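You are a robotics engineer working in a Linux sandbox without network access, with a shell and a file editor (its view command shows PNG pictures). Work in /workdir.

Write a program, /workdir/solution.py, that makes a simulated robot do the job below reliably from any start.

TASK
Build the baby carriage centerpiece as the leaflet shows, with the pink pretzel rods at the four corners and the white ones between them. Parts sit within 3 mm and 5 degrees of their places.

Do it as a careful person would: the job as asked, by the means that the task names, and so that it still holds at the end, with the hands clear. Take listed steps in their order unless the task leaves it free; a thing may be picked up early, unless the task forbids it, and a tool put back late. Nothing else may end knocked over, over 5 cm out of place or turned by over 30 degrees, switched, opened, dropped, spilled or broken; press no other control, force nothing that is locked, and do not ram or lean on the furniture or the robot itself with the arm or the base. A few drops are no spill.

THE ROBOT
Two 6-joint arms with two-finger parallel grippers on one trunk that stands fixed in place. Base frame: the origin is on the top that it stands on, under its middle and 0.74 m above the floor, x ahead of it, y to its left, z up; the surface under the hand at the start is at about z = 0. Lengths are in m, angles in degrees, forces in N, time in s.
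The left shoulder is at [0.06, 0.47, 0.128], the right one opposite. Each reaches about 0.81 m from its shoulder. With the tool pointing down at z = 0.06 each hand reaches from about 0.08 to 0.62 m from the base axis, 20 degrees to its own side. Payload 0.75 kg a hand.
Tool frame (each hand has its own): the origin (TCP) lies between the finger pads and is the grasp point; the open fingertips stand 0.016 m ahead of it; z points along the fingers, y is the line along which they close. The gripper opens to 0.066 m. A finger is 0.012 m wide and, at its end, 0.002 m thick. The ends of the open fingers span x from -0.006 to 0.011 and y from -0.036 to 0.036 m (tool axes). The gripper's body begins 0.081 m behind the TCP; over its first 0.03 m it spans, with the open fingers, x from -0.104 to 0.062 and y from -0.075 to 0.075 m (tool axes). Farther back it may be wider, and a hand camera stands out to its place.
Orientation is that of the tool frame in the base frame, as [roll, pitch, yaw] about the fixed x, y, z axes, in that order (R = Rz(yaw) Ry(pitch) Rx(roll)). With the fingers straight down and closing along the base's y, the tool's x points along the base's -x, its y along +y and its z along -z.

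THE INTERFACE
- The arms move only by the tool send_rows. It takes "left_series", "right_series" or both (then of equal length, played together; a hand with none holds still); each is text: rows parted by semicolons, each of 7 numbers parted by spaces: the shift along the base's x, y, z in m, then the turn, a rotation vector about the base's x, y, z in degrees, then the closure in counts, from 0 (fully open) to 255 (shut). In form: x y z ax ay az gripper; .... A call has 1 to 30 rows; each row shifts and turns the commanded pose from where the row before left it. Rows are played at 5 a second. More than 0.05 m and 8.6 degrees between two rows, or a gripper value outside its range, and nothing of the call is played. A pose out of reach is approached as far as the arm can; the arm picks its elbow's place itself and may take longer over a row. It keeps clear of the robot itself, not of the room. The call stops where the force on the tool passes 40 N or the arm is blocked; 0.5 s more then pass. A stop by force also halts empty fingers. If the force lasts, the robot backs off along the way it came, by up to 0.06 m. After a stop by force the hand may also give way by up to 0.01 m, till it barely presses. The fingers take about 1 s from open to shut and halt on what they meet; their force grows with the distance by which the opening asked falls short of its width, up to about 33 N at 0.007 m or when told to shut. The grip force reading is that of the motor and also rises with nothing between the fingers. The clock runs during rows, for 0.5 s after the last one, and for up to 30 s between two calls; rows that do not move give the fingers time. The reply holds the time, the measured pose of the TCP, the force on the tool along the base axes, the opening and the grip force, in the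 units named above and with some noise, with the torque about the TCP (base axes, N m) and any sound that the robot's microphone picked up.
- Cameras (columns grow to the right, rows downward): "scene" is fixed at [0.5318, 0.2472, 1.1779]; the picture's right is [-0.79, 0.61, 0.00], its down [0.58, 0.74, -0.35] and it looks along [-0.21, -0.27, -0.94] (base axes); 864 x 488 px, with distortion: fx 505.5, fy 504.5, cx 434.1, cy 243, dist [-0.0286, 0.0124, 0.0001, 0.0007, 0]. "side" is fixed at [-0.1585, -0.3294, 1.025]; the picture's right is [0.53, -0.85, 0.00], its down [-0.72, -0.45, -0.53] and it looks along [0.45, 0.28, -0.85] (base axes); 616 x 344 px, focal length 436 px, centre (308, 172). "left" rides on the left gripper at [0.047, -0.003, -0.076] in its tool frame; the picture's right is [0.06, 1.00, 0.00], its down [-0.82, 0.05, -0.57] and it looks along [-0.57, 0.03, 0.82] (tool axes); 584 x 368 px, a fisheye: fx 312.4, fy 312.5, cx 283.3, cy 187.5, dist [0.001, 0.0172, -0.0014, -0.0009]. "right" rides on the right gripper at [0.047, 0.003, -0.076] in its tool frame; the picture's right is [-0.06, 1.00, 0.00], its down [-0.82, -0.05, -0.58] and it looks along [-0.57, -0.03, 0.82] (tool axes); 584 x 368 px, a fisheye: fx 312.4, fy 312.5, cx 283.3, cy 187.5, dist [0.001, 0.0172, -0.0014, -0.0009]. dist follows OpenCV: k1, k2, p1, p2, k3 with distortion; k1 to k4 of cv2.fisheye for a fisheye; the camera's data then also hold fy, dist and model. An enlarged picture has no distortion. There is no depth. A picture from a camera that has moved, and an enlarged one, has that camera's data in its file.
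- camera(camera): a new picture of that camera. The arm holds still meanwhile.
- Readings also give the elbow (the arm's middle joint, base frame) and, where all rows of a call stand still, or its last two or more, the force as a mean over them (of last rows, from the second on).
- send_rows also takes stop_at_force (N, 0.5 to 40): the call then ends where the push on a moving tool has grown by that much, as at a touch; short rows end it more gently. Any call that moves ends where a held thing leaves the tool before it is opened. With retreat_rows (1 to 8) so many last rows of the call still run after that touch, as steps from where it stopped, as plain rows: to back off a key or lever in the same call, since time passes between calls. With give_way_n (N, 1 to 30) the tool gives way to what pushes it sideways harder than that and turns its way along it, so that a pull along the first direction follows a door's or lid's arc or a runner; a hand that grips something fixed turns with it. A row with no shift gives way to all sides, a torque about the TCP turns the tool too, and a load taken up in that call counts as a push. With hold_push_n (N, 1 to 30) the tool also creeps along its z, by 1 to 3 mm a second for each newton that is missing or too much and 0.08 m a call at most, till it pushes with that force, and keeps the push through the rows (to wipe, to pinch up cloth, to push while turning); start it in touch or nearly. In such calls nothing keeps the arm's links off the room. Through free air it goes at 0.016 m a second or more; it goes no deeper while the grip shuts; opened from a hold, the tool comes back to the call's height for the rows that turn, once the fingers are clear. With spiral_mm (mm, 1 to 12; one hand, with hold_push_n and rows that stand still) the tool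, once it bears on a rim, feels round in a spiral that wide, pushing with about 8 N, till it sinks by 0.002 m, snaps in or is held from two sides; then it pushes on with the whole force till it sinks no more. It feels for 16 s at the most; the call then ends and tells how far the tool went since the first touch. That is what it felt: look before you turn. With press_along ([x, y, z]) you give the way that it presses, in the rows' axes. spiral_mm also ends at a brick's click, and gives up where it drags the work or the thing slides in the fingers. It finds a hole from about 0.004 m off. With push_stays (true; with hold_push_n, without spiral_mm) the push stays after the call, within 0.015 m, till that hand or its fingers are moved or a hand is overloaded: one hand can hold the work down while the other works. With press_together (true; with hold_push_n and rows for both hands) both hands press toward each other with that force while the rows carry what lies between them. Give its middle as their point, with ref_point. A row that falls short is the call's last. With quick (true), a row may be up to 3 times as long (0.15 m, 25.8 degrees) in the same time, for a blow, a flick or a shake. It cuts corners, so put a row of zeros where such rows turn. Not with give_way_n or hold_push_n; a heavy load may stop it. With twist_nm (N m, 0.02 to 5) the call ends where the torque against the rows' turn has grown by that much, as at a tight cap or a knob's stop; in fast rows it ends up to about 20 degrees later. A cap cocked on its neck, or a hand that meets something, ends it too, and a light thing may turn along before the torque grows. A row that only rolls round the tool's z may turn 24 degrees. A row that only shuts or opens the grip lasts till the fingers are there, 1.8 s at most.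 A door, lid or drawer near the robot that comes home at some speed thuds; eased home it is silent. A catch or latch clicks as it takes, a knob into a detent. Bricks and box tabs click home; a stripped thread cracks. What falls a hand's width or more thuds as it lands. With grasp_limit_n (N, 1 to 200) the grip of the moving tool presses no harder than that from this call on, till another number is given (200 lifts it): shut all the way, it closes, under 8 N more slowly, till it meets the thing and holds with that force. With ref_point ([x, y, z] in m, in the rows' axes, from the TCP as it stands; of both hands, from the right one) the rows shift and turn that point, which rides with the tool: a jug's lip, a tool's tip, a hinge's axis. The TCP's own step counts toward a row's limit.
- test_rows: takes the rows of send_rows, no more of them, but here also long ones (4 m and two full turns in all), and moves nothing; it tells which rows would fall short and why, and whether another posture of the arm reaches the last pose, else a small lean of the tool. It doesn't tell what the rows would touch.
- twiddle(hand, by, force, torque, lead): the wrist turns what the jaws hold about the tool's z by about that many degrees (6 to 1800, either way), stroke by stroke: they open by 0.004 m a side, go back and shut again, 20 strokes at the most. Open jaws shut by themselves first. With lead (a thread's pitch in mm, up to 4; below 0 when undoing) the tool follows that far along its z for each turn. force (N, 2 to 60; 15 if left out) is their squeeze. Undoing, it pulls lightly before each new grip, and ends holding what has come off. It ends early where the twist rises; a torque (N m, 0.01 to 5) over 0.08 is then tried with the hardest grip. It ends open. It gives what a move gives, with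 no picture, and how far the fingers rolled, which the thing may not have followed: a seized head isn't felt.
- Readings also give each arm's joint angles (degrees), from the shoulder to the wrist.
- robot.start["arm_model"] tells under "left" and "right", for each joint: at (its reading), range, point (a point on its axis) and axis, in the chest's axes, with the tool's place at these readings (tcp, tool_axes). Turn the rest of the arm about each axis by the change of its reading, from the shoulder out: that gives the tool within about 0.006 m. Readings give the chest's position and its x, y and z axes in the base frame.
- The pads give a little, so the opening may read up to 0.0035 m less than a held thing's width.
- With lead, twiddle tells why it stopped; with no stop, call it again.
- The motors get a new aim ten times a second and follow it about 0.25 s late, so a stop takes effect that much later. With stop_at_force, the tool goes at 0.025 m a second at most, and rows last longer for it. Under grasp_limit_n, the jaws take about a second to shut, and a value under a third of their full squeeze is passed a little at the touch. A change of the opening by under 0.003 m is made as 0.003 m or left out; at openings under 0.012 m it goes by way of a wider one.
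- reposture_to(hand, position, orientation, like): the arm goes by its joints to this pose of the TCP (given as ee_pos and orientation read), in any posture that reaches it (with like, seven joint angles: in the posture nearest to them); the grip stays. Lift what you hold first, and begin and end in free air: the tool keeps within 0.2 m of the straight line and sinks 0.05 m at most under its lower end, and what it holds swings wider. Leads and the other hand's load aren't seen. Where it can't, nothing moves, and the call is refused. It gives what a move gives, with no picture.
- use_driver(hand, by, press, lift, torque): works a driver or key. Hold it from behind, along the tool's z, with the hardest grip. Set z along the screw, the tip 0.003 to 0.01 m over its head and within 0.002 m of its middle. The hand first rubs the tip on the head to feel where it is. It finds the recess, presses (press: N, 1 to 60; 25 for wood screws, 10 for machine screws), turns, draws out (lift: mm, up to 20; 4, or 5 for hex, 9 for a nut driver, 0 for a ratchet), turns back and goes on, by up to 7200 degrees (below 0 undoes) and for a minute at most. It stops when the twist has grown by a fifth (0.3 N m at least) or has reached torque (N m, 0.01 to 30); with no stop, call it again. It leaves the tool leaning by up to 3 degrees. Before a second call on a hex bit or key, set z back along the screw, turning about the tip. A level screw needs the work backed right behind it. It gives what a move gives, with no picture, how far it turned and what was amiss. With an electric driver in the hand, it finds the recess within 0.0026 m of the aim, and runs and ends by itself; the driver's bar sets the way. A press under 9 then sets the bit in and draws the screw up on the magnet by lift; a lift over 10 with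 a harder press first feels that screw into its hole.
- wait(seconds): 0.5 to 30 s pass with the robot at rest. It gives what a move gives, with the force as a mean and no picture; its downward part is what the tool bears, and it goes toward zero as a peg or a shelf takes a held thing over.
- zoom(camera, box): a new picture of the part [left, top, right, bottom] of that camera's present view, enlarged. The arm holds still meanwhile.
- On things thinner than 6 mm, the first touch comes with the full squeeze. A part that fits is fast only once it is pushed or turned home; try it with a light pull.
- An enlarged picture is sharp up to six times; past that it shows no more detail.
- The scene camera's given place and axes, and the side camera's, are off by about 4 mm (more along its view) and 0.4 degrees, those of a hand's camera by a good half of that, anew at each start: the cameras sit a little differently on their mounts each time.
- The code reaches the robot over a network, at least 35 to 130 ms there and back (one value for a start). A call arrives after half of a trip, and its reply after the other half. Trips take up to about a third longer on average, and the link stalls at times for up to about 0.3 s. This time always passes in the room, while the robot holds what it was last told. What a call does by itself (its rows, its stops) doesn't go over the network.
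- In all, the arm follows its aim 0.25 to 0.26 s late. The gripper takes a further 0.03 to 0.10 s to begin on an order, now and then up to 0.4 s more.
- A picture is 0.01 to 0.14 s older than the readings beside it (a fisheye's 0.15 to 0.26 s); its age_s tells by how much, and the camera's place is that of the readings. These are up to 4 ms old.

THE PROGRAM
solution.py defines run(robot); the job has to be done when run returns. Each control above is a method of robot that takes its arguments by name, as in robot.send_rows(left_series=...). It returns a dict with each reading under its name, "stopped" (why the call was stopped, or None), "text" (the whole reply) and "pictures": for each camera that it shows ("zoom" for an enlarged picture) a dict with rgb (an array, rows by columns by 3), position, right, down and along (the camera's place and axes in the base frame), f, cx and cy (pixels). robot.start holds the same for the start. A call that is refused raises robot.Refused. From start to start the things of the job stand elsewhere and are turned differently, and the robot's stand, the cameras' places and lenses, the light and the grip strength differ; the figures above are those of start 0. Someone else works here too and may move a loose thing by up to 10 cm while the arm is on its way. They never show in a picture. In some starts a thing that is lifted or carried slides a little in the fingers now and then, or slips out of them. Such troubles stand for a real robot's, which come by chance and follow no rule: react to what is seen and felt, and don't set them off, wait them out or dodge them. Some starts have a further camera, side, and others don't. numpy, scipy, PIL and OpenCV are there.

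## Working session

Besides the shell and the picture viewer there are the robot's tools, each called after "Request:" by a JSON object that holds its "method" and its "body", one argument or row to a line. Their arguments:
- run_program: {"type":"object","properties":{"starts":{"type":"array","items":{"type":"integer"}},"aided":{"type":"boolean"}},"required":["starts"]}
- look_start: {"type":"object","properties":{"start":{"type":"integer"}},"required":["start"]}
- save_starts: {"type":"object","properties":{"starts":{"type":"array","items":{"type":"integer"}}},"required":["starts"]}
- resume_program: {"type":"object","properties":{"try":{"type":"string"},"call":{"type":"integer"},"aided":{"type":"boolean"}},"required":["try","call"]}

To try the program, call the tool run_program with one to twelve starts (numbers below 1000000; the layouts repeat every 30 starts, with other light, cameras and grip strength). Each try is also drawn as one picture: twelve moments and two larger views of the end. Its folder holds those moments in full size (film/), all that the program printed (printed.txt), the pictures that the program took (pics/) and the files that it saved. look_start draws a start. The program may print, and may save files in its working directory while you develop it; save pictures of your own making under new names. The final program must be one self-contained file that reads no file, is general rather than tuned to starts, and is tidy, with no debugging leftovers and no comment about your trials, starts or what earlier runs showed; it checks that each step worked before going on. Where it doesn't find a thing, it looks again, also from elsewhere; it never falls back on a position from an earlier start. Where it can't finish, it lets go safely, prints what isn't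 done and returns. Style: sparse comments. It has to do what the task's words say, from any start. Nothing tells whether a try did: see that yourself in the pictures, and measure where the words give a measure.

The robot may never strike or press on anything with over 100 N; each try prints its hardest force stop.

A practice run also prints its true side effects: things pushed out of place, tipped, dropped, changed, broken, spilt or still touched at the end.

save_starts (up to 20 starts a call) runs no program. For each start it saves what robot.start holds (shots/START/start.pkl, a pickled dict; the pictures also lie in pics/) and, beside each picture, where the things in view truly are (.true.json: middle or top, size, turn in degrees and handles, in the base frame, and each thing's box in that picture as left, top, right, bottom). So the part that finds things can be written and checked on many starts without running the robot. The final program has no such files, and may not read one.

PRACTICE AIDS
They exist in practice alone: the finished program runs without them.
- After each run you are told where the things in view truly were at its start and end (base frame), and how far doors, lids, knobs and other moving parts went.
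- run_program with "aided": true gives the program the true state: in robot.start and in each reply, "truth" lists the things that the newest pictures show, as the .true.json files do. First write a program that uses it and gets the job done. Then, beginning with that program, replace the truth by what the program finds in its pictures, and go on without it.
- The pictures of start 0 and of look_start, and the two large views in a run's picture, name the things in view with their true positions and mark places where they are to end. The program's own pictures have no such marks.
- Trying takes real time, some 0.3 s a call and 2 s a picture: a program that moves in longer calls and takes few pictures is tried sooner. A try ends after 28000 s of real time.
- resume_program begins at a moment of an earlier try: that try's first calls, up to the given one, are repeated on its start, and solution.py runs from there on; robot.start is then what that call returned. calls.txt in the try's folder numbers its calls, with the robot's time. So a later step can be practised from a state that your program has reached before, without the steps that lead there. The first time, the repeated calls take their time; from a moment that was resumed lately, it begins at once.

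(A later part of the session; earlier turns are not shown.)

```bash
cd /workdir && cat src/h_world.py
```

```text
# ---------------------------------------------------------------- looking

ON_TABLE = spread(8, 8, 0.1, 0.03, 0.03, 5)
PER_PICTURE = spread(1.5, 1.5, 1.5, 0.01, 0.01, 0.01)
PARKED = np.array([0, -50, 115, 0, 105, 0]) * DEG


class World:
    """The robot, the things around it and what is known of their poses."""

    def __init__(self, robot):
        self.robot, self.belief, self.things, self.templates = robot, Belief(), [], {}
        self.arms = {side: Arm(robot, self.belief, side) for side in SHOULDER}
        self.cameras = {side: arm.camera for side, arm in self.arms.items()}
        self.lenses = {name: View(pic) for name, pic in robot.start['pictures'].items()}
        self.fixed = [name for name in ('scene', 'side') if name in self.lenses]
        for name in self.fixed:
            stand = Frame(self.belief, None, self.lenses[name].T, spread(4, 4, 7, 0.4, 0.4, 0.4))
            self.cameras[name] = Frame(self.belief, stand, np.eye(4), PER_PICTURE)
        self.kitchen = self.add(UNSEEN_KITCHEN, None, np.eye(4), spread(0, 40, 0, 0, 0, 0))

    def other(self, arm):
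        return next(a for a in self.arms.values() if a is not arm)

    def add(self, kind, parent, local, cov):
        self.things.append(Thing(self.belief, kind, parent, local, cov))
        return self.things[-1]

    def all_of(self, *kinds):
        return [t for t in self.things if t.kind in kinds]

    def masks(self, arm, q=None):
        frames = chain(arm.side, arm.joints if q is None else q)
        links = Shape()
        for a, b, r in ((1, 2, 0.06), (2, 4, 0.042)):
            links.tube(frames[a][:3, 3], frames[b][:3, 3], r, ROBOT, weight=0)
        return [(hand_mask(arm.width), frames[-1]), (links, np.eye(4))]

    def scenery(self, but=()):
        return ([(t.kind.shape, t.T) for t in self.things if t not in but]
                + [m for arm in self.arms.values() for m in self.masks(arm)])

    def hand(self, arm, width=None):
        balls = hand_balls(arm.width if width is None else width)
        return np.r_[balls, carried(arm.held.kind, arm.held.local)] if arm.held else balls

    def room(self, arm, but=(), alone=False):
        other = self.other(arm)
        balls = arm_balls(other.side, other.joints, self.hand(other)) + (0, 0, 0, 0.02)
        return Room([(t.kind, t.T) for t in self.things if t not in but and t is not arm.held], None if alone else balls)

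    def try_travel(self, arm, goal):
        """Takes an arm to a posture if there is a free way; returns whether there was."""
        corners = route(arm.side, arm.joints, goal, self.hand(arm), self.room(arm))
        if corners is None:
            return False
        path = []
        for a, b in zip(corners, corners[1:]):
            line = joint_line(arm.side, a, b, 0.04 if arm.held else 0.05)
            path += line[:-1] + [0.3 * line[-2 % len(line)] + 0.7 * b, b]
        if arm.follow(path):
            raise Failed(f'the {arm.side} arm was stopped on its way')
        return True

    def travel(self, arm, goal):
        if not self.try_travel(arm, goal):
            self.park(self.other(arm))
            if not self.try_travel(arm, goal):
                raise Failed(f'there is no free way for the {arm.side} arm')

    def park(self, arm):
        return np.abs(arm.joints - PARKED).max() < 6 * DEG or self.try_travel(arm, PARKED + arm.offset * (0, 0, 0, 1, 1, 1))

    def park_both(self):
        return all([self.park(arm) for arm in 2 * list(self.arms.values())][2:])

    def in_sight(self, name, things):
        """The points on some things' edges that a camera should see now; None if there are hardly any."""
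        lens = self.lenses[name]
        lens.T = self.cameras[name].T
        points = np.concatenate([apply(t.T, Edges(t.kind.shape, t.T, lens, self.scenery([t]), 6).P) for t in things])
        return points if len(points) > 5 else None

    def picture(self, name, points=None, margin=0.0):
        """A whole picture, or one enlarged to the given points."""
        lens, camera = self.lenses[name], self.cameras[name]
        if name in self.fixed:
            # What the hands have measured never quite agrees with a far camera.
            camera.reset(camera.parent, np.eye(4), PER_PICTURE)
        lens.T = camera.T
        if points is None:
            reply = self.robot.camera(camera=name)
            view = View(reply['pictures'][name])
        else:
            uv = np.clip(lens.pixels(points), 0, lens.size)
            middle = (uv.min(0) + uv.max(0)) / 2
            size = np.ptp(uv, axis=0) + 2 * margin * lens.f / np.linalg.norm(points.mean(0) - lens.T[:3, 3])
            shape = np.ones(2) if name in self.arms else lens.size / lens.size[0]
            size = shape * np.clip((size / shape).max(), lens.size[0] / 6, (lens.size / shape).min())
            corner = np.clip(middle - size / 2, 0, lens.size - size)
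            reply = self.robot.zoom(camera=name, box=np.r_[corner, corner + size].astype(int).tolist())
            view = View(reply['pictures']['zoom'])
        for side, arm in self.arms.items():
            if side == name:
                arm.note(ik(name, view.T @ inv(arm.mount), arm.q))
            elif side + '_ee_pos' in reply:
                arm.read(reply)
        view.name, view.T = name, camera.T
        return view

    def model(self, thing, with_load):
        """A thing's shape, with or without what stands on it, and all that may hide it."""
        load = [t for t in self.things if t is not thing and t.rides_on(thing)] if with_load else []
        shape = Shape().add(thing.kind.shape) if load else thing.kind.shape
        for t in load:
            shape.add(t.kind.shape, inv(thing.T) @ t.T, 0.6)
        return shape, self.scenery([thing] + load)

    def see(self, view, thing, with_load=False, least=0.45):
        """Fits a thing near where it is believed to be and takes the result in; None if it is hardly in view, else its support."""
        camera, (shape, others) = self.cameras[view.name], self.model(thing, with_load)
        view.T, T = camera.T, thing.T
        cov = 2 * self.belief.doubt(camera, thing) + spread(0.3, 0.3, 0.3, 0.15, 0.15, 0.15)
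        e = Edges(shape, T, view, others, step=12)
        if len(e.P) < 4:
            return None
        blur = e.blur(cov)
        starts = [T] + [S for _, S in (shift_search(shape, T, view, min(blur * 1.2, 150), others, 3) if blur > 12 else [])]
        reach = min(blur, max(12, blur * 0.4)) * np.median(e.depth) / view.f
        fit = max((Fit(shape, start, [view], cov, others, reach, T) for start in starts), key=lambda f: f.support * f.count ** 0.2)
        trace('fit', view, thing, fit, shape, others, blur)
        if fit.count >= 10 and fit.support >= least:
            self.belief.observe(camera, thing, fit.info, fit.pull)
            return fit.support
        return 0.0 if fit.count >= 40 else None

    def rethink(self, views, thing, with_load=False, guesses=None, within=1.5 * MM):
        """Searches all the views together for a thing that may have moved unnoticed; returns whether it had."""
        (shape, others), T, play = self.model(thing, with_load), thing.T, thing.play()
        starts = [(S, within) for S in guesses or ()]
        draws = np.random.default_rng(0).multivariate_normal(np.zeros(6), play, 10)
        for view in views:
            view.T = self.cameras[view.name].T
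            e = Edges(shape, T, view, others, step=12)
            if len(e.P) > 8 and not guesses:
                pixels = np.clip(e.blur(play) * 0.6, 12, 100)
                found = cheapest([(-score, S) for d in np.r_[[np.zeros(6)], draws, -draws]
                                  for score, S in shift_search(shape, T @ twist(d), view, pixels, others)], 3)
                starts += [(S, reach) for _, S in found for reach in mm(2, 5)[:len(views)]]
        cov = 2 * self.belief.doubt(self.cameras[views[0].name], thing) + spread(0.3, 0.3, 0.3, 0.15, 0.15, 0.15)
        here = Fit(shape, T, views, cov, others, 1 * MM)
        fits = [Fit(shape, S, views, cov + play, others, reach, S if guesses else T) for S, reach in starts]
        best = max([f for f in fits if f.count > max(0.6 * here.count, 30)], key=lambda f: f.support, default=here)
        trace('rethink', thing.kind.name, len(views), here.support, best.support, untwist(inv(T) @ best.T) / np.r_[[MM] * 3, [DEG] * 3])
        if best.support < max(0.52, here.support + (0.1 if len(views) > 1 else 0.18)):
            return False
        trace('JUMPED')
        thing.local = thing.local @ inv(T) @ best.T
        thing.loosen(0.1 * play)
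        return any([self.see(view, thing, with_load) for view in views])

    def slipped(self, views, thing):
        """Searches for a held thing that has slid and swung between the pads; returns whether it had."""
        pad = thing.parent.T @ pose(PAD)
        down = unit(pad[2, :3] * (-1, 0, -1))
        guesses = [pad @ turn(EY, swung * DEG) @ pose(slid * MM * down) @ inv(pad) @ thing.T
                   for slid in range(0, 40, 9) for swung in range(-36, 37, 12)]
        return any(self.rethink([view], thing, guesses=guesses, within=5 * MM) for view in views[::-1])

    def find(self, view, thing, with_load=False, least=0.45):
        """Like see, but searches more widely where the fit is poor."""
        support = self.see(view, thing, with_load, least)
        return 1.0 if support is not None and support < 0.6 and self.rethink([view], thing, with_load) else support

    def calibrate_mount(self, arm):
        view = self.lenses[arm.side]
        view.T = arm.camera.T
        shape, cov = finger_outline(arm.width), 2 * self.belief.doubt(arm.camera, arm)
        fit = max((Fit(shape, T, [view], cov, (), 3 * MM, arm.T) for _, T in shift_search(shape, arm.T, view, 24, (), 4)),
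                  key=lambda f: f.support)
        if fit.support > 0.4:
            self.belief.observe(arm.camera, arm, fit.info, fit.pull)

    def whole(self, kind):
        """A thing's shape with all that stands on it."""
        shape = Shape().add(kind.shape)
        known = self.all_of(kind) if kind in (CHASSIS, *STOCK) else []
        for base in known:
            for t in self.things:
                if t is not base and t.rides_on(base):
                    shape.add(t.kind.shape, inv(base.T) @ t.T)
        for part, T in () if known else STOCK.get(kind, ()):
            shape.add(part.shape, T)
        return shape

    def locate(self, kind, ground, rests, but=(), was=None):
        """Searches for a kind of thing on the table and checks the likely places in enlarged pictures."""
        shape, name, likely = self.whole(kind), ground.view.name, []
        drift = self.cameras[name].T @ inv(ground.eye)
        for rest in rests:
            template = Template(Shape().add(shape, rest))
            likely += [(score, drift @ T @ rest, rest) for score, T in ground.search(template, 8)]
        known = [t for t in self.things if t not in but and t.kind not in FIXTURES]
        room, middles = Room([(t.kind, t.T) for t in known if not t.parent]), [apply(t.T, t.kind.middle) for t in known]

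        def vacant(T, rest):
            middle = apply(T, kind.middle)
            foot = np.r_[middle[:2], 0.01 if kind.at_rest(rest) else middle[2], 0]
            return room.clearance(foot[None], table=False) > -0.009 and all(np.linalg.norm(middle - m) > 0.02 for m in middles)

        likely = [c for c in sorted(likely, key=lambda c: -c[0]) if vacant(*c[1:])]
        others, best = self.scenery(but), (0.0, None)
        for _ in range(4):
            if not likely or best[0] > 0.62:
                break
            view = self.picture(name, apply(likely[0][1], shape.corners()), 0.025)
            here = [np.linalg.norm(apply(c[1], kind.middle) - apply(likely[0][1], kind.middle)) < 0.04 for c in likely]
            for _, T, rest in [c for c, near in zip(likely, here) if near][:4]:
                lean = 0.6 if kind.at_rest(rest) else 6
                cov = moved_cov(spread(4, 4, 5, lean, lean, 4), pose(kind.middle, rest[:3, :3].T) if lean > 1 else inv(rest))
                fit = Fit(shape, T, [view], cov, others, 5 * MM)
                fit = Fit(shape, fit.T, [view], cov, others, 2.5 * MM)
                trace('locate', view, kind, fit, shape, others, 0)
                merit = fit.support - (0 if was is None else 0.02 * gap(was, fit.T)[1])
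                if fit.count > 25 and merit > best[0]:
                    best = merit, (fit, rest, view)
            likely = [c for c, near in zip(likely, here) if not near]
        return best

    def settle_on_table(self, thing, fit, rest, view):
        """Takes in a fresh fit of a thing, and that it lies on the table."""
        thing.rest, thing.seat, thing.home = rest, None, False
        thing.reset(None, fit.T, np.eye(6) * 0.02 ** 2)
        self.belief.observe(self.cameras[view.name], thing, fit.info, np.zeros(6))
        level = thing.T @ inv(rest)
        miss = untwist(inv(thing.T) @ flat(level[0, 3], level[1, 3], yaw_of(level)) @ rest)
        loose = 0.1 if thing.steady else 2.0 if thing.kind.at_rest(rest) else 8.0
        info = np.linalg.inv(moved_cov(spread(1e3, 1e3, loose, loose, loose, 1e3), inv(rest)))
        self.belief.observe(None, thing, info, info @ miss)

    def outlooks(self, low, high):
        """Pictures of a patch of the table: from the fixed cameras, then from the hands at several places."""
        self.park_both()
        for name in self.fixed:
            yield Ground(self.picture(name), low, high)
        xs, ys = (np.linspace(a, b, 2 * int((b - a) / 0.35) + 3)[1::2] for a, b in zip(low, high))
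        for focus in [np.array([x, y, 0]) for x in xs for y in ys]:
            for arm in sorted(self.arms.values(), key=lambda a: np.linalg.norm(SHOULDER[a.side] - focus)):
                if not arm.held and self.go_look(arm, focus[None], (0.36, 0.44), 65):
                    yield Ground(self.picture(arm.side), np.maximum(low, focus[:2] - 0.25), np.minimum(high, focus[:2] + 0.25))
                    self.park(arm)
                    break

    def go_look(self, arm, keys, distances, height, room=None, scenery=None, taste=lambda out: 0):
        """Takes a hand camera to where it sees the key points, best from about the given height in degrees."""
        room, focus = room or self.room(arm), keys.mean(0)
        scenery = scenery or [(t.kind.shape, t.T) for t in self.things]
        options = list(viewpoints(arm.side, arm.mount, focus, distances))
        here = apply(inv(arm.camera.T), focus)
        if unit(here) @ unit((0, -0.3, 1)) > 0.95 and 0.85 * min(distances) < np.linalg.norm(here) < 1.15 * max(distances):
            options.append((-2.0, arm.joints, arm.camera.T[:3, 3]))
        if not options:
            return False
        eyes = np.array([eye for _, _, eye in options])
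        hidden = np.mean([cast_all(scenery, key, unit(eyes - key))[0] < np.linalg.norm(eyes - key, axis=1) for key in keys], 0)
        scores = [0.25 * cost + 4 * h + 0.15 * np.abs(q - arm.joints).sum() + taste(unit(eye - focus))
                  + ((np.arcsin(unit(eye - focus)[2]) / DEG - height) / 25) ** 2 for (cost, q, eye), h in zip(options, hidden)]
        hand, tried, arm.closure = self.hand(arm, OPEN), 0, 0
        for k in np.argsort(scores):
            q = options[k][1]
            if room.clearance(arm_balls(arm.side, q, hand)) > 0.025:
                trace('vantage', arm.side, options[k][2] - focus, 'hidden', float(hidden[k]), 'score', float(scores[k]))
                tried += 1
                if options[k][0] < 0 or self.try_travel(arm, q):
                    return True
                if tried > 3:
                    break
        return False

    def glances(self, thing, standing=True, targets=None):
        """Enlarged pictures of a thing, or of some things on it: from the cameras as they stand, then from new places."""
        def outline():
            return np.concatenate([apply(t.T, t.kind.points) for t in targets])

        targets = targets or [thing]
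        shown = {name: len(points) for name in self.cameras if standing and (points := self.in_sight(name, targets)) is not None}
        for name in sorted(shown, key=lambda n: -shown[n]):
            yield self.picture(name, outline(), 0.035)
        middle = (outline().min(0) + outline().max(0)) / 2
        keys, used = (middle + outline()[::len(outline()) // 6]) / 2, []
        for arm in 2 * sorted(self.arms.values(), key=lambda a: np.linalg.norm(SHOULDER[a.side] - middle)):
            scenery = [(t.kind.shape, t.T) for t in self.things if t not in targets] + self.masks(self.other(arm))
            if not arm.held and self.go_look(arm, keys, (0.2, 0.26, 0.32), 45, None, scenery,
                                             lambda out: 6 * sum(max(out @ u - 0.7, 0) for u in used)):
                used.append(unit(arm.camera.T[:3, 3] - middle))
                yield self.picture(arm.side, outline(), 0.035)

    def confirm(self, thing):
        thing.loosen(thing.play())
        return any(self.see(view, thing.root, True) and self.see(view, thing, least=0.53) for view in self.glances(thing))

    def redness(self, view, rod):
        view.T = self.cameras[view.name].T
        eye = view.T[:3, 3]
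        spots = apply(rod.T, np.random.default_rng(0).uniform((-3, -3, 55), (3, 3, 125), (400, 3)) * MM)
        rays, uv = unit(spots - eye), view.pixels(spots)
        bare = cast_all(self.scenery([rod]), eye, rays)[0] > np.linalg.norm(spots - eye, axis=1)
        rgb = sample(view.rgb, uv)[bare & view.inside(uv)] + 8.0
        rgb = rgb[rgb.max(1) < 258]
        return np.median(np.log(rgb[:, 0] / rgb[:, 1])) if len(rgb) > 50 else np.nan

    def sort_rods(self):
        """Tells the four pink rods from the four white ones by how they compare within each picture."""
        rods, rack, votes = self.all_of(WHITE_ROD), self.all_of(ROD_RACK)[0], np.zeros(8)
        for view in self.glances(rack, targets=rods):
            if not self.find(view, rack, True):
                continue
            red = np.array([self.redness(view, rod) for rod in rods])
            trace('redness', view.name, red)
            if np.isfinite(red).sum() > 4:
                low, high = np.nanmin(red), np.nanmax(red)
                votes += np.nan_to_num((red - (low + high) / 2) / max(high - low, 0.2))
            if np.ptp(np.sort(votes)[3:5]) > 1:
                break
        trace('votes', votes)
        if np.ptp(np.sort(votes)[3:5]) < 0.4:
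            raise Missing(rack)
        for k in np.argsort(votes)[4:]:
            rods[k].kind = PINK_ROD

    def survey_kitchen(self, view):
        """Measures how the table, and with it the wall and the counter, stand to the robot."""
        (shape, others), camera = self.model(self.kitchen, False), self.cameras[view.name]
        view.T = camera.T
        fits = [Fit(shape, shift(y=y), [view], spread(0.1, 5, 7, 0.4, 0.4, 0.4), others, 8 * MM) for y in np.arange(-0.035, 0.07, 0.01)]
        best = max(fits, key=lambda f: f.support * f.count ** 0.2)
        trace('kitchen', view.name, best.T[1, 3] / MM, best.support, best.count, np.array([f.support for f in fits]))
        if best.support > 0.65 and best.count > 40:
            self.kitchen.kind, self.kitchen.local = KITCHEN, shift(y=best.T[1, 3])
            self.belief.observe(camera, self.kitchen, np.diag([0, (4 * MM) ** -2, 0, 0, 0, 0]), np.zeros(6))

    def survey(self):
        missing = [CHASSIS, PANEL_RACK, ROD_RACK, DECK, LEAFLET, HOOD, HANDLE]
        for count, ground in enumerate(self.outlooks((0, -0.62), (0.78, 0.55))):
            for kind in list(missing):
                support, found = self.locate(kind, ground, kind.rests)
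                trace('survey', ground.view.name, kind.name, round(support, 2))
                if support < (0.55 if count + 1 < len(self.fixed) else 0.47):
                    continue
                thing = self.add(kind, None, found[0].T, ON_TABLE)
                for part, T in STOCK.get(kind, ()):
                    self.add(part, thing, T, spread(0.6, 0.6, 0.3, 2, 2, 1))
                self.settle_on_table(thing, *found)
                missing.remove(kind)
            if self.kitchen.kind is UNSEEN_KITCHEN and ground.view.name in self.fixed:
                self.survey_kitchen(ground.view)
            if not missing:
                return
        raise Failed('not found: ' + ', '.join(kind.name for kind in missing))

    def perches(self, thing):
        """Poses in which a thing that fell may have come to lie: leaning on something, or on top of it."""
        kind = thing.kind
        leaning = [turn(axis, a * DEG) @ kind.rests[0] for axis in (EX, -EX, EY, -EY)[:1 if kind is WHEEL else 4] for a in (15, 32, 50, 70, 88)]
        tops = {round(t.T[2, 3] + t.kind.boxes[0, 2, 1], 3) for t in self.all_of(CHASSIS, DECK, *STOCK) if gap(t.T, thing.T)[0] < 0.25}
        return ([shift(z=-Shape().add(kind.shape, R).corners()[:, 2].min()) @ R for R in leaning]
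                + [shift(z=z) @ kind.rests[0] for z in tops])

    def refind(self, thing):
        """Finds a thing that was moved on the table, or fell."""
        load, was = [t for t in self.things if t.rides_on(thing)], thing.T
        middle = apply(was, thing.kind.middle)[:2]
        for reach in (0.16, 0.34):
            for ground in self.outlooks(np.maximum(middle - reach, (-0.05, -0.62)), np.minimum(middle + reach, (0.75, 0.62))):
                support, found = self.locate(thing.kind, ground, thing.kind.rests, load, was)
                if support < 0.55 and thing.kind not in (CHASSIS, *STOCK):
                    support, found = max((support, found), self.locate(thing.kind, ground, self.perches(thing), load), key=lambda f: f[0])
                trace('refind', ground.view.name, thing.kind.name, round(support, 2))
                if support > 0.47:
                    self.settle_on_table(thing, *found)
                    trace('moved by', untwist(inv(was) @ thing.T) / np.r_[[MM] * 3, [DEG] * 3])
                    return
        raise Failed(f'the {thing.kind.name} cannot be found')

    def census(self):
        """Checks with the fixed cameras that nothing on the table was moved."""
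        for thing in [t for t in self.things if not t.parent and t.kind not in FIXTURES]:
            views = (self.picture(name, apply(thing.T, self.whole(thing.kind).corners()), 0.02)
                     for name in self.fixed if self.in_sight(name, [thing]) is not None)
            seen = []
            if not any(seen.append(self.find(view, thing, True)) or seen[-1] for view in views) and 0 in seen:
                trace('census', thing.kind.name, seen)
                raise Missing(thing)
```

```bash
cd /workdir && cat src/a_base.py src/f_arm.py; cat tmp/t54.py tmp/t56.py restore.py
```

```text
"""Builds the baby carriage centerpiece: model-based vision steers two soft arms through the leaflet's ten steps."""
from contextlib import suppress
from functools import cached_property

import cv2
import numpy as np
from scipy import ndimage
from scipy.linalg import block_diag
from scipy.spatial import ConvexHull
from scipy.spatial.distance import cdist
from scipy.spatial.transform import Rotation

MM = 0.001
DEG = np.pi / 180
EX, EY, EZ = np.eye(3)


class Failed(Exception):
    pass


def trace(*words):
    pass


def cheapest(options, count=1):
    return sorted((o for o in options if o[0] < np.inf), key=lambda o: o[0])[:count]


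# ---------------------------------------------------------------- poses

def unit(v):
    v = np.asarray(v, float)
    return v / np.maximum(np.linalg.norm(v, axis=-1, keepdims=True), 1e-12)


def rot(v):
    return cv2.Rodrigues(np.asarray(v, float))[0]


def rotvec(R):
    return Rotation.from_matrix(R[:3, :3]).as_rotvec()


def pose(p=(0, 0, 0), R=None):
    T = np.eye(4)
    T[:3, 3] = p
    if R is not None:
        T[:3, :3] = R
    return T


def shift(x=0.0, y=0.0, z=0.0):
    return pose((x, y, z))


def turn(axis, angle):
    return pose(R=rot(np.asarray(axis, float) * angle))


def flat(x, y, yaw, z=0.0):
    return pose((x, y, z), rot(EZ * yaw))


def inv(T):
    R = T[:3, :3].T
    return pose(-R @ T[:3, 3], R)


def apply(T, P):
    return np.asarray(P, float) @ T[:3, :3].T + T[:3, 3]


def yaw_of(T):
    return np.arctan2(T[1, 0], T[0, 0])


def wrap(a, period=2 * np.pi):
    return (a + period / 2) % period - period / 2


def twist(v):
    return pose(v[:3], rot(v[3:]))


def untwist(T):
    return np.r_[T[:3, 3], rotvec(T)]


def gap(A, B):
    return np.linalg.norm(A[:3, 3] - B[:3, 3]), np.linalg.norm(rotvec(inv(A) @ B))


def blend(A, B, s):
    return pose(A[:3, 3] + s * (B[:3, 3] - A[:3, 3]), A[:3, :3] @ rot(s * rotvec(inv(A) @ B)))


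def tool_pose(p, along, closing):
    z = unit(along)
    y = unit(np.asarray(closing, float) - z * np.dot(closing, z))
    return pose(p, np.c_[np.cross(y, z), y, z])


# ---------------------------------------------------------------- kinematics

SHOULDER = {'left': np.array([0.06, 0.47, 0.128]), 'right': np.array([0.06, -0.47, 0.128])}
SPIN = {'left': np.array([-1, 1, 1, -1, 1, -1.0]), 'right': np.ones(6)}
ELBOW_X, UPPER, FORE, HAND = 0.0595, 0.3, 0.3, 0.1998
Q_LOW = np.array([-175, -104, 21, -175, -105, -175]) * DEG
Q_HIGH = np.array([175, 70, 178, 175, 126, 175]) * DEG


def chain(side, q):
    """Frames of the six joints and of the tool."""
    steps = (SHOULDER[side], (0, 0, 0), (ELBOW_X, 0, UPPER), (0, 0, 0.2), (0, 0, FORE - 0.2), (0, 0, 0.105))
    T, frames = np.eye(4), []
    for step, axis, angle in zip(steps, (EZ, EY, EY, EZ, EY, EZ), q):
        T = T @ pose(step, rot(axis * angle))
        frames.append(T)
    return frames + [T @ shift(z=HAND - 0.105)]


def fk(side, q):
    return chain(side, q)[-1]


def jacobian(side, q):
    frames = chain(side, q)
    axes = np.array([f[:3, k] for f, k in zip(frames, (2, 1, 1, 2, 1, 2))])
    arms = frames[-1][:3, 3] - np.array([f[:3, 3] for f in frames[:6]])
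    return np.r_[np.cross(axes, arms).T, axes.T]


def ik(side, T, near=None):
    """Elbow-up joint angles for a tool pose, or None if it is out of reach."""
    w = T[:3, 3] - HAND * T[:3, 2] - SHOULDER[side]
    upper, lean = np.hypot(ELBOW_X, UPPER), np.arctan2(ELBOW_X, UPPER)
    c = (w @ w - upper ** 2 - FORE ** 2) / (2 * upper * FORE)
    if abs(c) > 1:
        return None
    bend = np.arccos(c)
    q1 = np.arctan2(w[1], w[0])
    q2 = np.arctan2(np.hypot(w[0], w[1]), w[2]) - np.arctan2(FORE * np.sin(bend), upper + FORE * c) - lean
    q3 = bend + lean
    M = (rot(EZ * q1) @ rot(EY * (q2 + q3))).T @ T[:3, :3]
    q4, q5, q6 = np.arctan2(M[1, 2], M[0, 2]), np.arccos(np.clip(M[2, 2], -1, 1)), np.arctan2(M[2, 1], -M[2, 0])
    q = np.array([q1, q2, q3, q4, q5, q6])
    if near is None:
        return q
    both = [near + wrap(s - near) for s in (q, np.array([q1, q2, q3, q4 + np.pi, -q5, q6 + np.pi]))]
    return min(both, key=lambda s: np.abs(s - near).sum())


# ---------------------------------------------------------------- the arms

def read_pose(reply, side):
    return pose(reply[side + '_ee_pos'], Rotation.from_euler('xyz', reply[side + '_orientation'], degrees=True).as_matrix())


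def read_joints(reply, side):
    """Joint angles from the joint and the pose readings together, which is finer than either."""
    q = np.array(reply[side + '_joint angles'])[[0, 1, 3, 4, 5, 6]] * DEG * SPIN[side]
    T, F = read_pose(reply, side), fk(side, q)
    weight = np.r_[[1 / 5e-5] * 3, [1 / (0.05 * DEG)] * 9]
    miss = np.r_[T[:3, 3] - F[:3, 3], rotvec(T[:3, :3] @ F[:3, :3].T), np.zeros(6)]
    return q + np.linalg.lstsq(np.r_[jacobian(side, q), np.eye(6)] * weight[:, None], miss * weight, rcond=None)[0]


def loads(side, q):
    """Rough gravity torques on the joints, in N m."""
    frames = chain(side, q)
    places = np.array([f[:3, 3] for f in frames])
    axes = np.array([f[:3, k] for f, k in zip(frames, (2, 1, 1, 2, 1, 2))])
    masses = [(1, 8.0, 0.3 * places[1] + 0.7 * places[2]), (2, 7.0, (places[2] + places[4]) / 2),
              (4, 7.0, 0.55 * places[4] + 0.45 * places[6])]
    return np.array([sum(w * axes[j] @ np.cross(c - places[j], -EZ) for last, w, c in masses if j <= last) for j in range(6)])


def friction(side, q):
    """Middle and half width of the band in which each joint may rest off its aim."""
    g = loads(side, q)
    middle = np.array([0, 0.2, 0, 0, 0, 0]) + np.array([0, 0.19, 0.12, 0.46, 0.46, 0]) * g
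    half = np.array([0.14, 0.47, 0.48, 0.16, 0.22, 0.13]) + np.array([0, 0.09, 0, 0, 0, 0]) * np.abs(g)
    return middle * DEG, half * DEG


class Arm(Frame):
    """An arm. Its state is the offset of the true joint angles from those read; its frame is the true tool frame."""

    def __init__(self, robot, belief, side):
        self.robot, self.side, self.parent, self.belief = robot, side, None, belief
        self.at = belief.grow(self, np.diag((np.array([1, 1.2, 1.2, 2.2, 2.5, 2.2]) * DEG) ** 2))
        self.offset, self.q, self.held, self.closure = np.zeros(6), read_joints(robot.start, side), None, 0
        self.width = self.hold = robot.start[side + '_gripper_width']
        self.limit = 200
        self.mount = inv(fk(side, self.q)) @ View(robot.start['pictures'][side]).T
        self.camera = Frame(belief, self, self.mount, spread(2, 2, 2.5, 0.25, 0.25, 0.25))
        self.command, self.aim, self.astray = None, None, True
        self.trim, self.trim_cov = np.zeros((6, 2)), np.tile(np.diag([0.08, 0.05]) ** 2 * DEG ** 2, (6, 1, 1))

    @property
    def joints(self):
        return self.q + self.offset

    @property
    def T(self):
        return fk(self.side, self.joints)

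    def sensitivity(self):
        J = jacobian(self.side, self.joints)
        S = np.zeros((6, len(self.belief.P)))
        S[:, self.at] = np.r_[J[:3] + np.cross(self.T[:3, 3], J[3:].T).T, J[3:]]
        return S

    def correct(self, step):
        self.offset = self.offset + step

    def note(self, q):
        travel = np.abs(q - self.q)
        share = np.minimum((travel + 0.2 * travel.max()) / 0.5, 1)
        self.loosen(np.diag((0.3 * DEG * share) ** 2 + (0.03 * DEG) ** 2 * np.minimum(travel / (0.3 * DEG), 1)))
        self.q = q

    def read(self, reply):
        self.note(read_joints(reply, self.side))
        self.width = reply[self.side + '_gripper_width']

    def band(self, q):
        middle, half = friction(self.side, q)
        return middle + self.trim[:, 0], np.maximum(half + self.trim[:, 1], 0.4 * half)

    def learn(self, lag, moved, way):
        """Updates each joint's band from how far it stayed off its aim after a move in free air."""
        middle, half = self.band(self.q)
        sweep = min(np.abs(moved[:3]).max() / 0.3, 1)
        self.trim_cov += np.diag([0.004 + 0.035 * sweep, 0.002 + 0.015 * sweep]) ** 2 * DEG ** 2
        miss = np.clip(lag - middle + way * half, -0.5 * DEG, 0.5 * DEG)
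        for j in np.flatnonzero(way * (sweep < 0.15)):
            h, P = np.array([1, -way[j]]), self.trim_cov[j]
            gain = P @ h / (h @ P @ h + (0.14 * DEG) ** 2)
            self.trim[j] += gain * miss[j]
            P -= np.outer(gain, h @ P)

    def resync(self):
        """Gives the arm an absolute aim; rows only ever add to it."""
        self.astray = False
        T = fk(self.side, self.q - self.band(self.q)[0])
        angles = np.round(Rotation.from_matrix(T[:3, :3]).as_euler('xyz', degrees=True), 1)
        self.command = pose(np.round(T[:3, 3], 4), Rotation.from_euler('xyz', angles, degrees=True).as_matrix())
        like = np.insert(self.q * SPIN[self.side], 2, 0) / DEG
        try:
            self.read(self.robot.reposture_to(hand=self.side, position=self.command[:3, 3].tolist(), orientation=angles.tolist(),
                                              like=like.round(1).tolist()))
        except self.robot.Refused:
            self.command = fk(self.side, self.q)
        self.aim = ik(self.side, self.command, self.q)

    def rows_to(self, aim):
        aim = np.clip(aim, Q_LOW + 1.5 * DEG, Q_HIGH - 1.5 * DEG)
        goal, rows = fk(self.side, aim), []
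        distance, angle = gap(self.command, goal)
        for left in range(int(max(distance / 0.048, angle / (8.3 * DEG))) + 1, 0, -1):
            T = blend(self.command, goal, 1 / left)
            step = np.round(T[:3, 3] - self.command[:3, 3], 4)
            spin = np.round(rotvec(T[:3, :3] @ self.command[:3, :3].T) / DEG, 1)
            self.command = pose(self.command[:3, 3] + step, rot(spin * DEG) @ self.command[:3, :3])
            rows.append(' '.join([f'{v:.4f}' for v in step] + [f'{v:.1f}' for v in spin] + [str(self.closure)]))
        self.aim = ik(self.side, self.command, aim)
        return rows

    def send(self, rows, **options):
        for i in range(0, len(rows), 30):
            with suppress(self.robot.Refused):
                reply = self.robot.send_rows(**{self.side + '_series': ';'.join(rows[i:i + 30])}, **options)
                self.read(reply)
                if not reply['stopped'] and 'out of reach' not in reply['text']:
                    continue
            self.astray = True
            return

    def still(self, count):
        return [f'0 0 0 0 0 0 {self.closure}'] * count

    def follow(self, path, free=True):
        """Moves through postures, leading each joint by its friction; returns whether it was stopped or fell short."""
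        if self.astray:
            self.resync()
        before, rows = self.q, []
        path = np.r_[[self.q], np.array(path) - self.offset]
        steps = np.diff(path, axis=0)
        ways = np.sign(steps) * (np.abs(steps).sum(0) > 0.02 * DEG)
        for q, way in zip(path, np.r_[ways[:1], ways]):
            middle, half = self.band(q)
            rows += self.rows_to(q - middle + way * half)
        lead = self.aim
        self.send(rows + self.still(2) + self.rows_to(path[-1] - middle))
        self.astray |= free and gap(fk(self.side, self.q), fk(self.side, path[-1]))[0] > 0.025
        trace('log', 'move', self.side, before, path[-1], self.q, lead, ways[-1], self.trim.copy(), free, len(rows), bool(self.held))
        if free and not self.astray:
            self.learn(self.q - lead, self.q - before, ways[-1])
        if self.held and (self.astray or self.width < self.hold - 1.5 * MM) and self.shut(self.limit) < 1.2 * MM:
            raise Dropped(self.held)
        return self.astray

    def glide(self, *goals, step=0.012, free=True):
        """Moves along straight lines through some tool poses."""
        path = [self.joints]
        for goal in goals:
            line = tool_line(self.side, path[-1], goal, step)
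            if line is None:
                raise Failed(f'a pose is out of the {self.side} arm\'s reach')
            path += line
        return self.follow(path[1:], free)

    def settle(self, goal, near):
        for _ in range(2):
            distance, angle = gap(self.T, goal)
            if distance + 0.03 * angle < near or self.glide(goal):
                break
        if gap(self.T, goal)[0] > near + 5 * MM:
            raise Failed(f'the {self.side} arm is held up')

    def set_opening(self, width):
        self.closure = int(np.clip(round(255 * (1 - width / OPEN)), 0, 255))

    def open(self, width):
        self.set_opening(width)
        self.send(self.still(2))

    def shut(self, limit):
        self.closure, self.limit = 255, limit
        for _ in range(8):
            before = self.width
            self.send(self.still(3), grasp_limit_n=limit)
            if abs(self.width - before) < 0.5 * MM:
                break
        self.hold = self.width
        return self.width
from restore import *
import time
def at(run,n,L=None):
    """world as believed just before the fits on call n, arms included"""
    L=L or load(run);f=[e[2] for e in L if e[0]=='fit' and e[1]<=n][-1]
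    w=restore(run,n,L)
    for s,(q,off,width,cam) in f['arms'].items():
        a=w.arms[s];a.q,a.offset,a.width,a.camera.local=q,off,width,cam
        a.reset=None;w.belief.P[a.at,a.at]=np.eye(6)*(.1*DEG)**2;w.belief.P[a.camera.at,a.camera.at]=spread(.2,.2,.2,.05,.05,.05)
    return w,L
if __name__=='__main__':
    run='016_start16';w,L=at(run,582)
    Builder.build.__globals__['trace']=lambda what,*a: print(what,*a) if what!='fit' else 0
    ns=[e[1] for e in L if e[0]=='call' and e[2] in('camera','zoom') and 577<=e[1]<=582];print(ns,[(e[1],e[3].get('camera')) for e in L if e[0]=='call' and e[1] in ns])
    views=[]
    for n in ns[-2:]:
        v=picn(run,L,n);v.name=[e[3]['camera'] for e in L if e[0]=='call' and e[1]==n][0];views.append(v)
    h=w.all_of(HOOD)[0];a=w.arms['right'];h.seat=None;h.reset(a,inv(a.T)@h.T,spread(1,.3,1,1,2,1));a.held=h
    t=time.time();print(w.slipped(views[1:],h),time.time()-t,[w.see(v,h) for v in views])
    ims=[]
    for v in views:
        v.T=w.cameras[v.name].T;im=v.rgb[:,:,::-1].copy()
        for p in Edges(HOOD.shape,h.T,v,w.scenery([h]),5).uv: cv2.circle(im,tuple(int(x) for x in p),1,(255,0,0),-1)
        ims.append(im)
    tile(ims,2)
import sys; sys.path.insert(0,'tmp')
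from t54 import *
run='020_start67';L=load(run)
w,_=at(run,1076,L)
for s,a in w.arms.items():
    a.q=[e[4] for e in L if e[0]=='arm' and e[2]==s and e[1]<=1076][-1];a.width=[e[4][s+'_gripper_width'] for e in L if e[0]=='call' and e[1]<=1076 and s+'_gripper_width' in e[4]][-1];print(s,a.joints/DEG,show(a.T),a.width)
a=w.arms['right']
for t in w.things:
    if 'rod' in t.kind.name or t.kind in(SIGN,CHASSIS): print(t.kind.name,show(t.T),t.home)
r=min(w.all_of(PINK_ROD),key=lambda t:gap(t.T,a.T)[0]+abs(t.T[2,3]-.048));r.seat=None;r.reset(a,inv(a.T)@r.T,spread(1,1,1,1,1,1));a.held=r
pickle.dump(0,open('/dev/null','wb'))
room=w.room(a);B=arm_balls('right',a.joints,w.hand(a));c=[room.clearance(b[None]) for b in B];i=np.argmin(c);print('start clearance',c[i],B[i],i,len(B))
for up in (0.01,.025,.05,.075,.1,.125):
    q=ik('right',shift(z=up)@a.T,a.joints);B=arm_balls('right',q,w.hand(a));c=[room.clearance(b[None]) for b in B];i=np.argmin(c);print(up,q/DEG,posture_cost(q),round(c[i],4),B[i],i)
p=w.plan(w.picks([r]),w.free(STAGES[3][3][1]));print(p.cost,p.seat.T[:3,3])
for h in (.016,.046,.06,.08,.1):
    q=ik('right',p.goal(p.seat.stroke+h));B=arm_balls('right',q,w.hand(a));c=[room.clearance(b[None]) for b in B];i=np.argmin(c);print('goal',h,q/DEG,posture_cost(q),round(c[i],4),B[i],i)
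"""restore(run,n): a Builder whose things are as believed at call n of a logged run"""
from state import *
def restore(run,n,L=None):
    L=L or load(run);f=[e[2] for e in L if e[0]=='fit' and e[1]<=n][-1]
    last=[e[2] for e in L if e[0]=='locate' and e[1]<=n]
    w=Builder(Fake(0));w.things=[]
    for nm,T in f['things']:
        if nm=='kitchen': w.kitchen=w.add(KITCHEN,None,ortho(T),spread(0,4,0,0,0,0));continue
        t=w.add(KINDS[nm],None,ortho(T),spread(.3,.3,.3,.2,.2,.2))
        t.rest=min(t.kind.rests,key=lambda R:np.linalg.norm(R[2,:3]-t.T[2,:3]))
    for stage in STAGES:
        for kind,seats in stage:
            for s in seats:
                base=w.all_of(s.base)[0]
                for t in w.all_of(kind):
                    if not t.parent and np.linalg.norm(apply(t.T,kind.middle)-apply(base.T@s.T,kind.middle))<.012:
                        loc=inv(base.T)@t.T;t.reset(base,loc,spread(.3,.3,.3,.2,.2,.2));t.seat,t.home=s,True
                        t.placed=min((s.T@S for S in kind.turns+[turn(EZ,np.pi)]*(kind is DECK)),key=lambda P:gap(P,loc)[1])
    for rack,parts in STOCK.items():
        r=w.all_of(rack)[0]
        for t in w.things:
            if not t.parent and t is not r and any(np.linalg.norm((r.T@T)[:3,3]-t.T[:3,3])<.008 for _,T in parts): t.reset(r,inv(r.T)@t.T,spread(.3,.3,.3,.2,.2,.2))
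    for a in w.arms.values(): a.q=PARKED.copy()
    w.chance,w.unchecked,w.shoves=np.random.default_rng(0),[],0
    return w
def plot(w,extra=(),path='tmp/a.png',s=900):
    im=np.full((int(.8*s),int(1.3*s),3),255,np.uint8);P=lambda p:(int((.65-p[1])*s),int((.7-p[0])*s))
    for k,T,col in [(t.kind,t.T,(0,0,0)) for t in w.things]+[(k,T,(0,0,255)) for k,T in extra]:
        for b in k.boxes:
            c=apply(T,np.array([(x,y,z) for x in b[0] for y in b[1] for z in b[2]]));h=cv2.convexHull(np.array([P(p) for p in c]))
            cv2.polylines(im,[h],True,col,1)
    for sh in SHOULDER.values(): cv2.circle(im,P(sh),8,(255,0,0),2)
    return im
```

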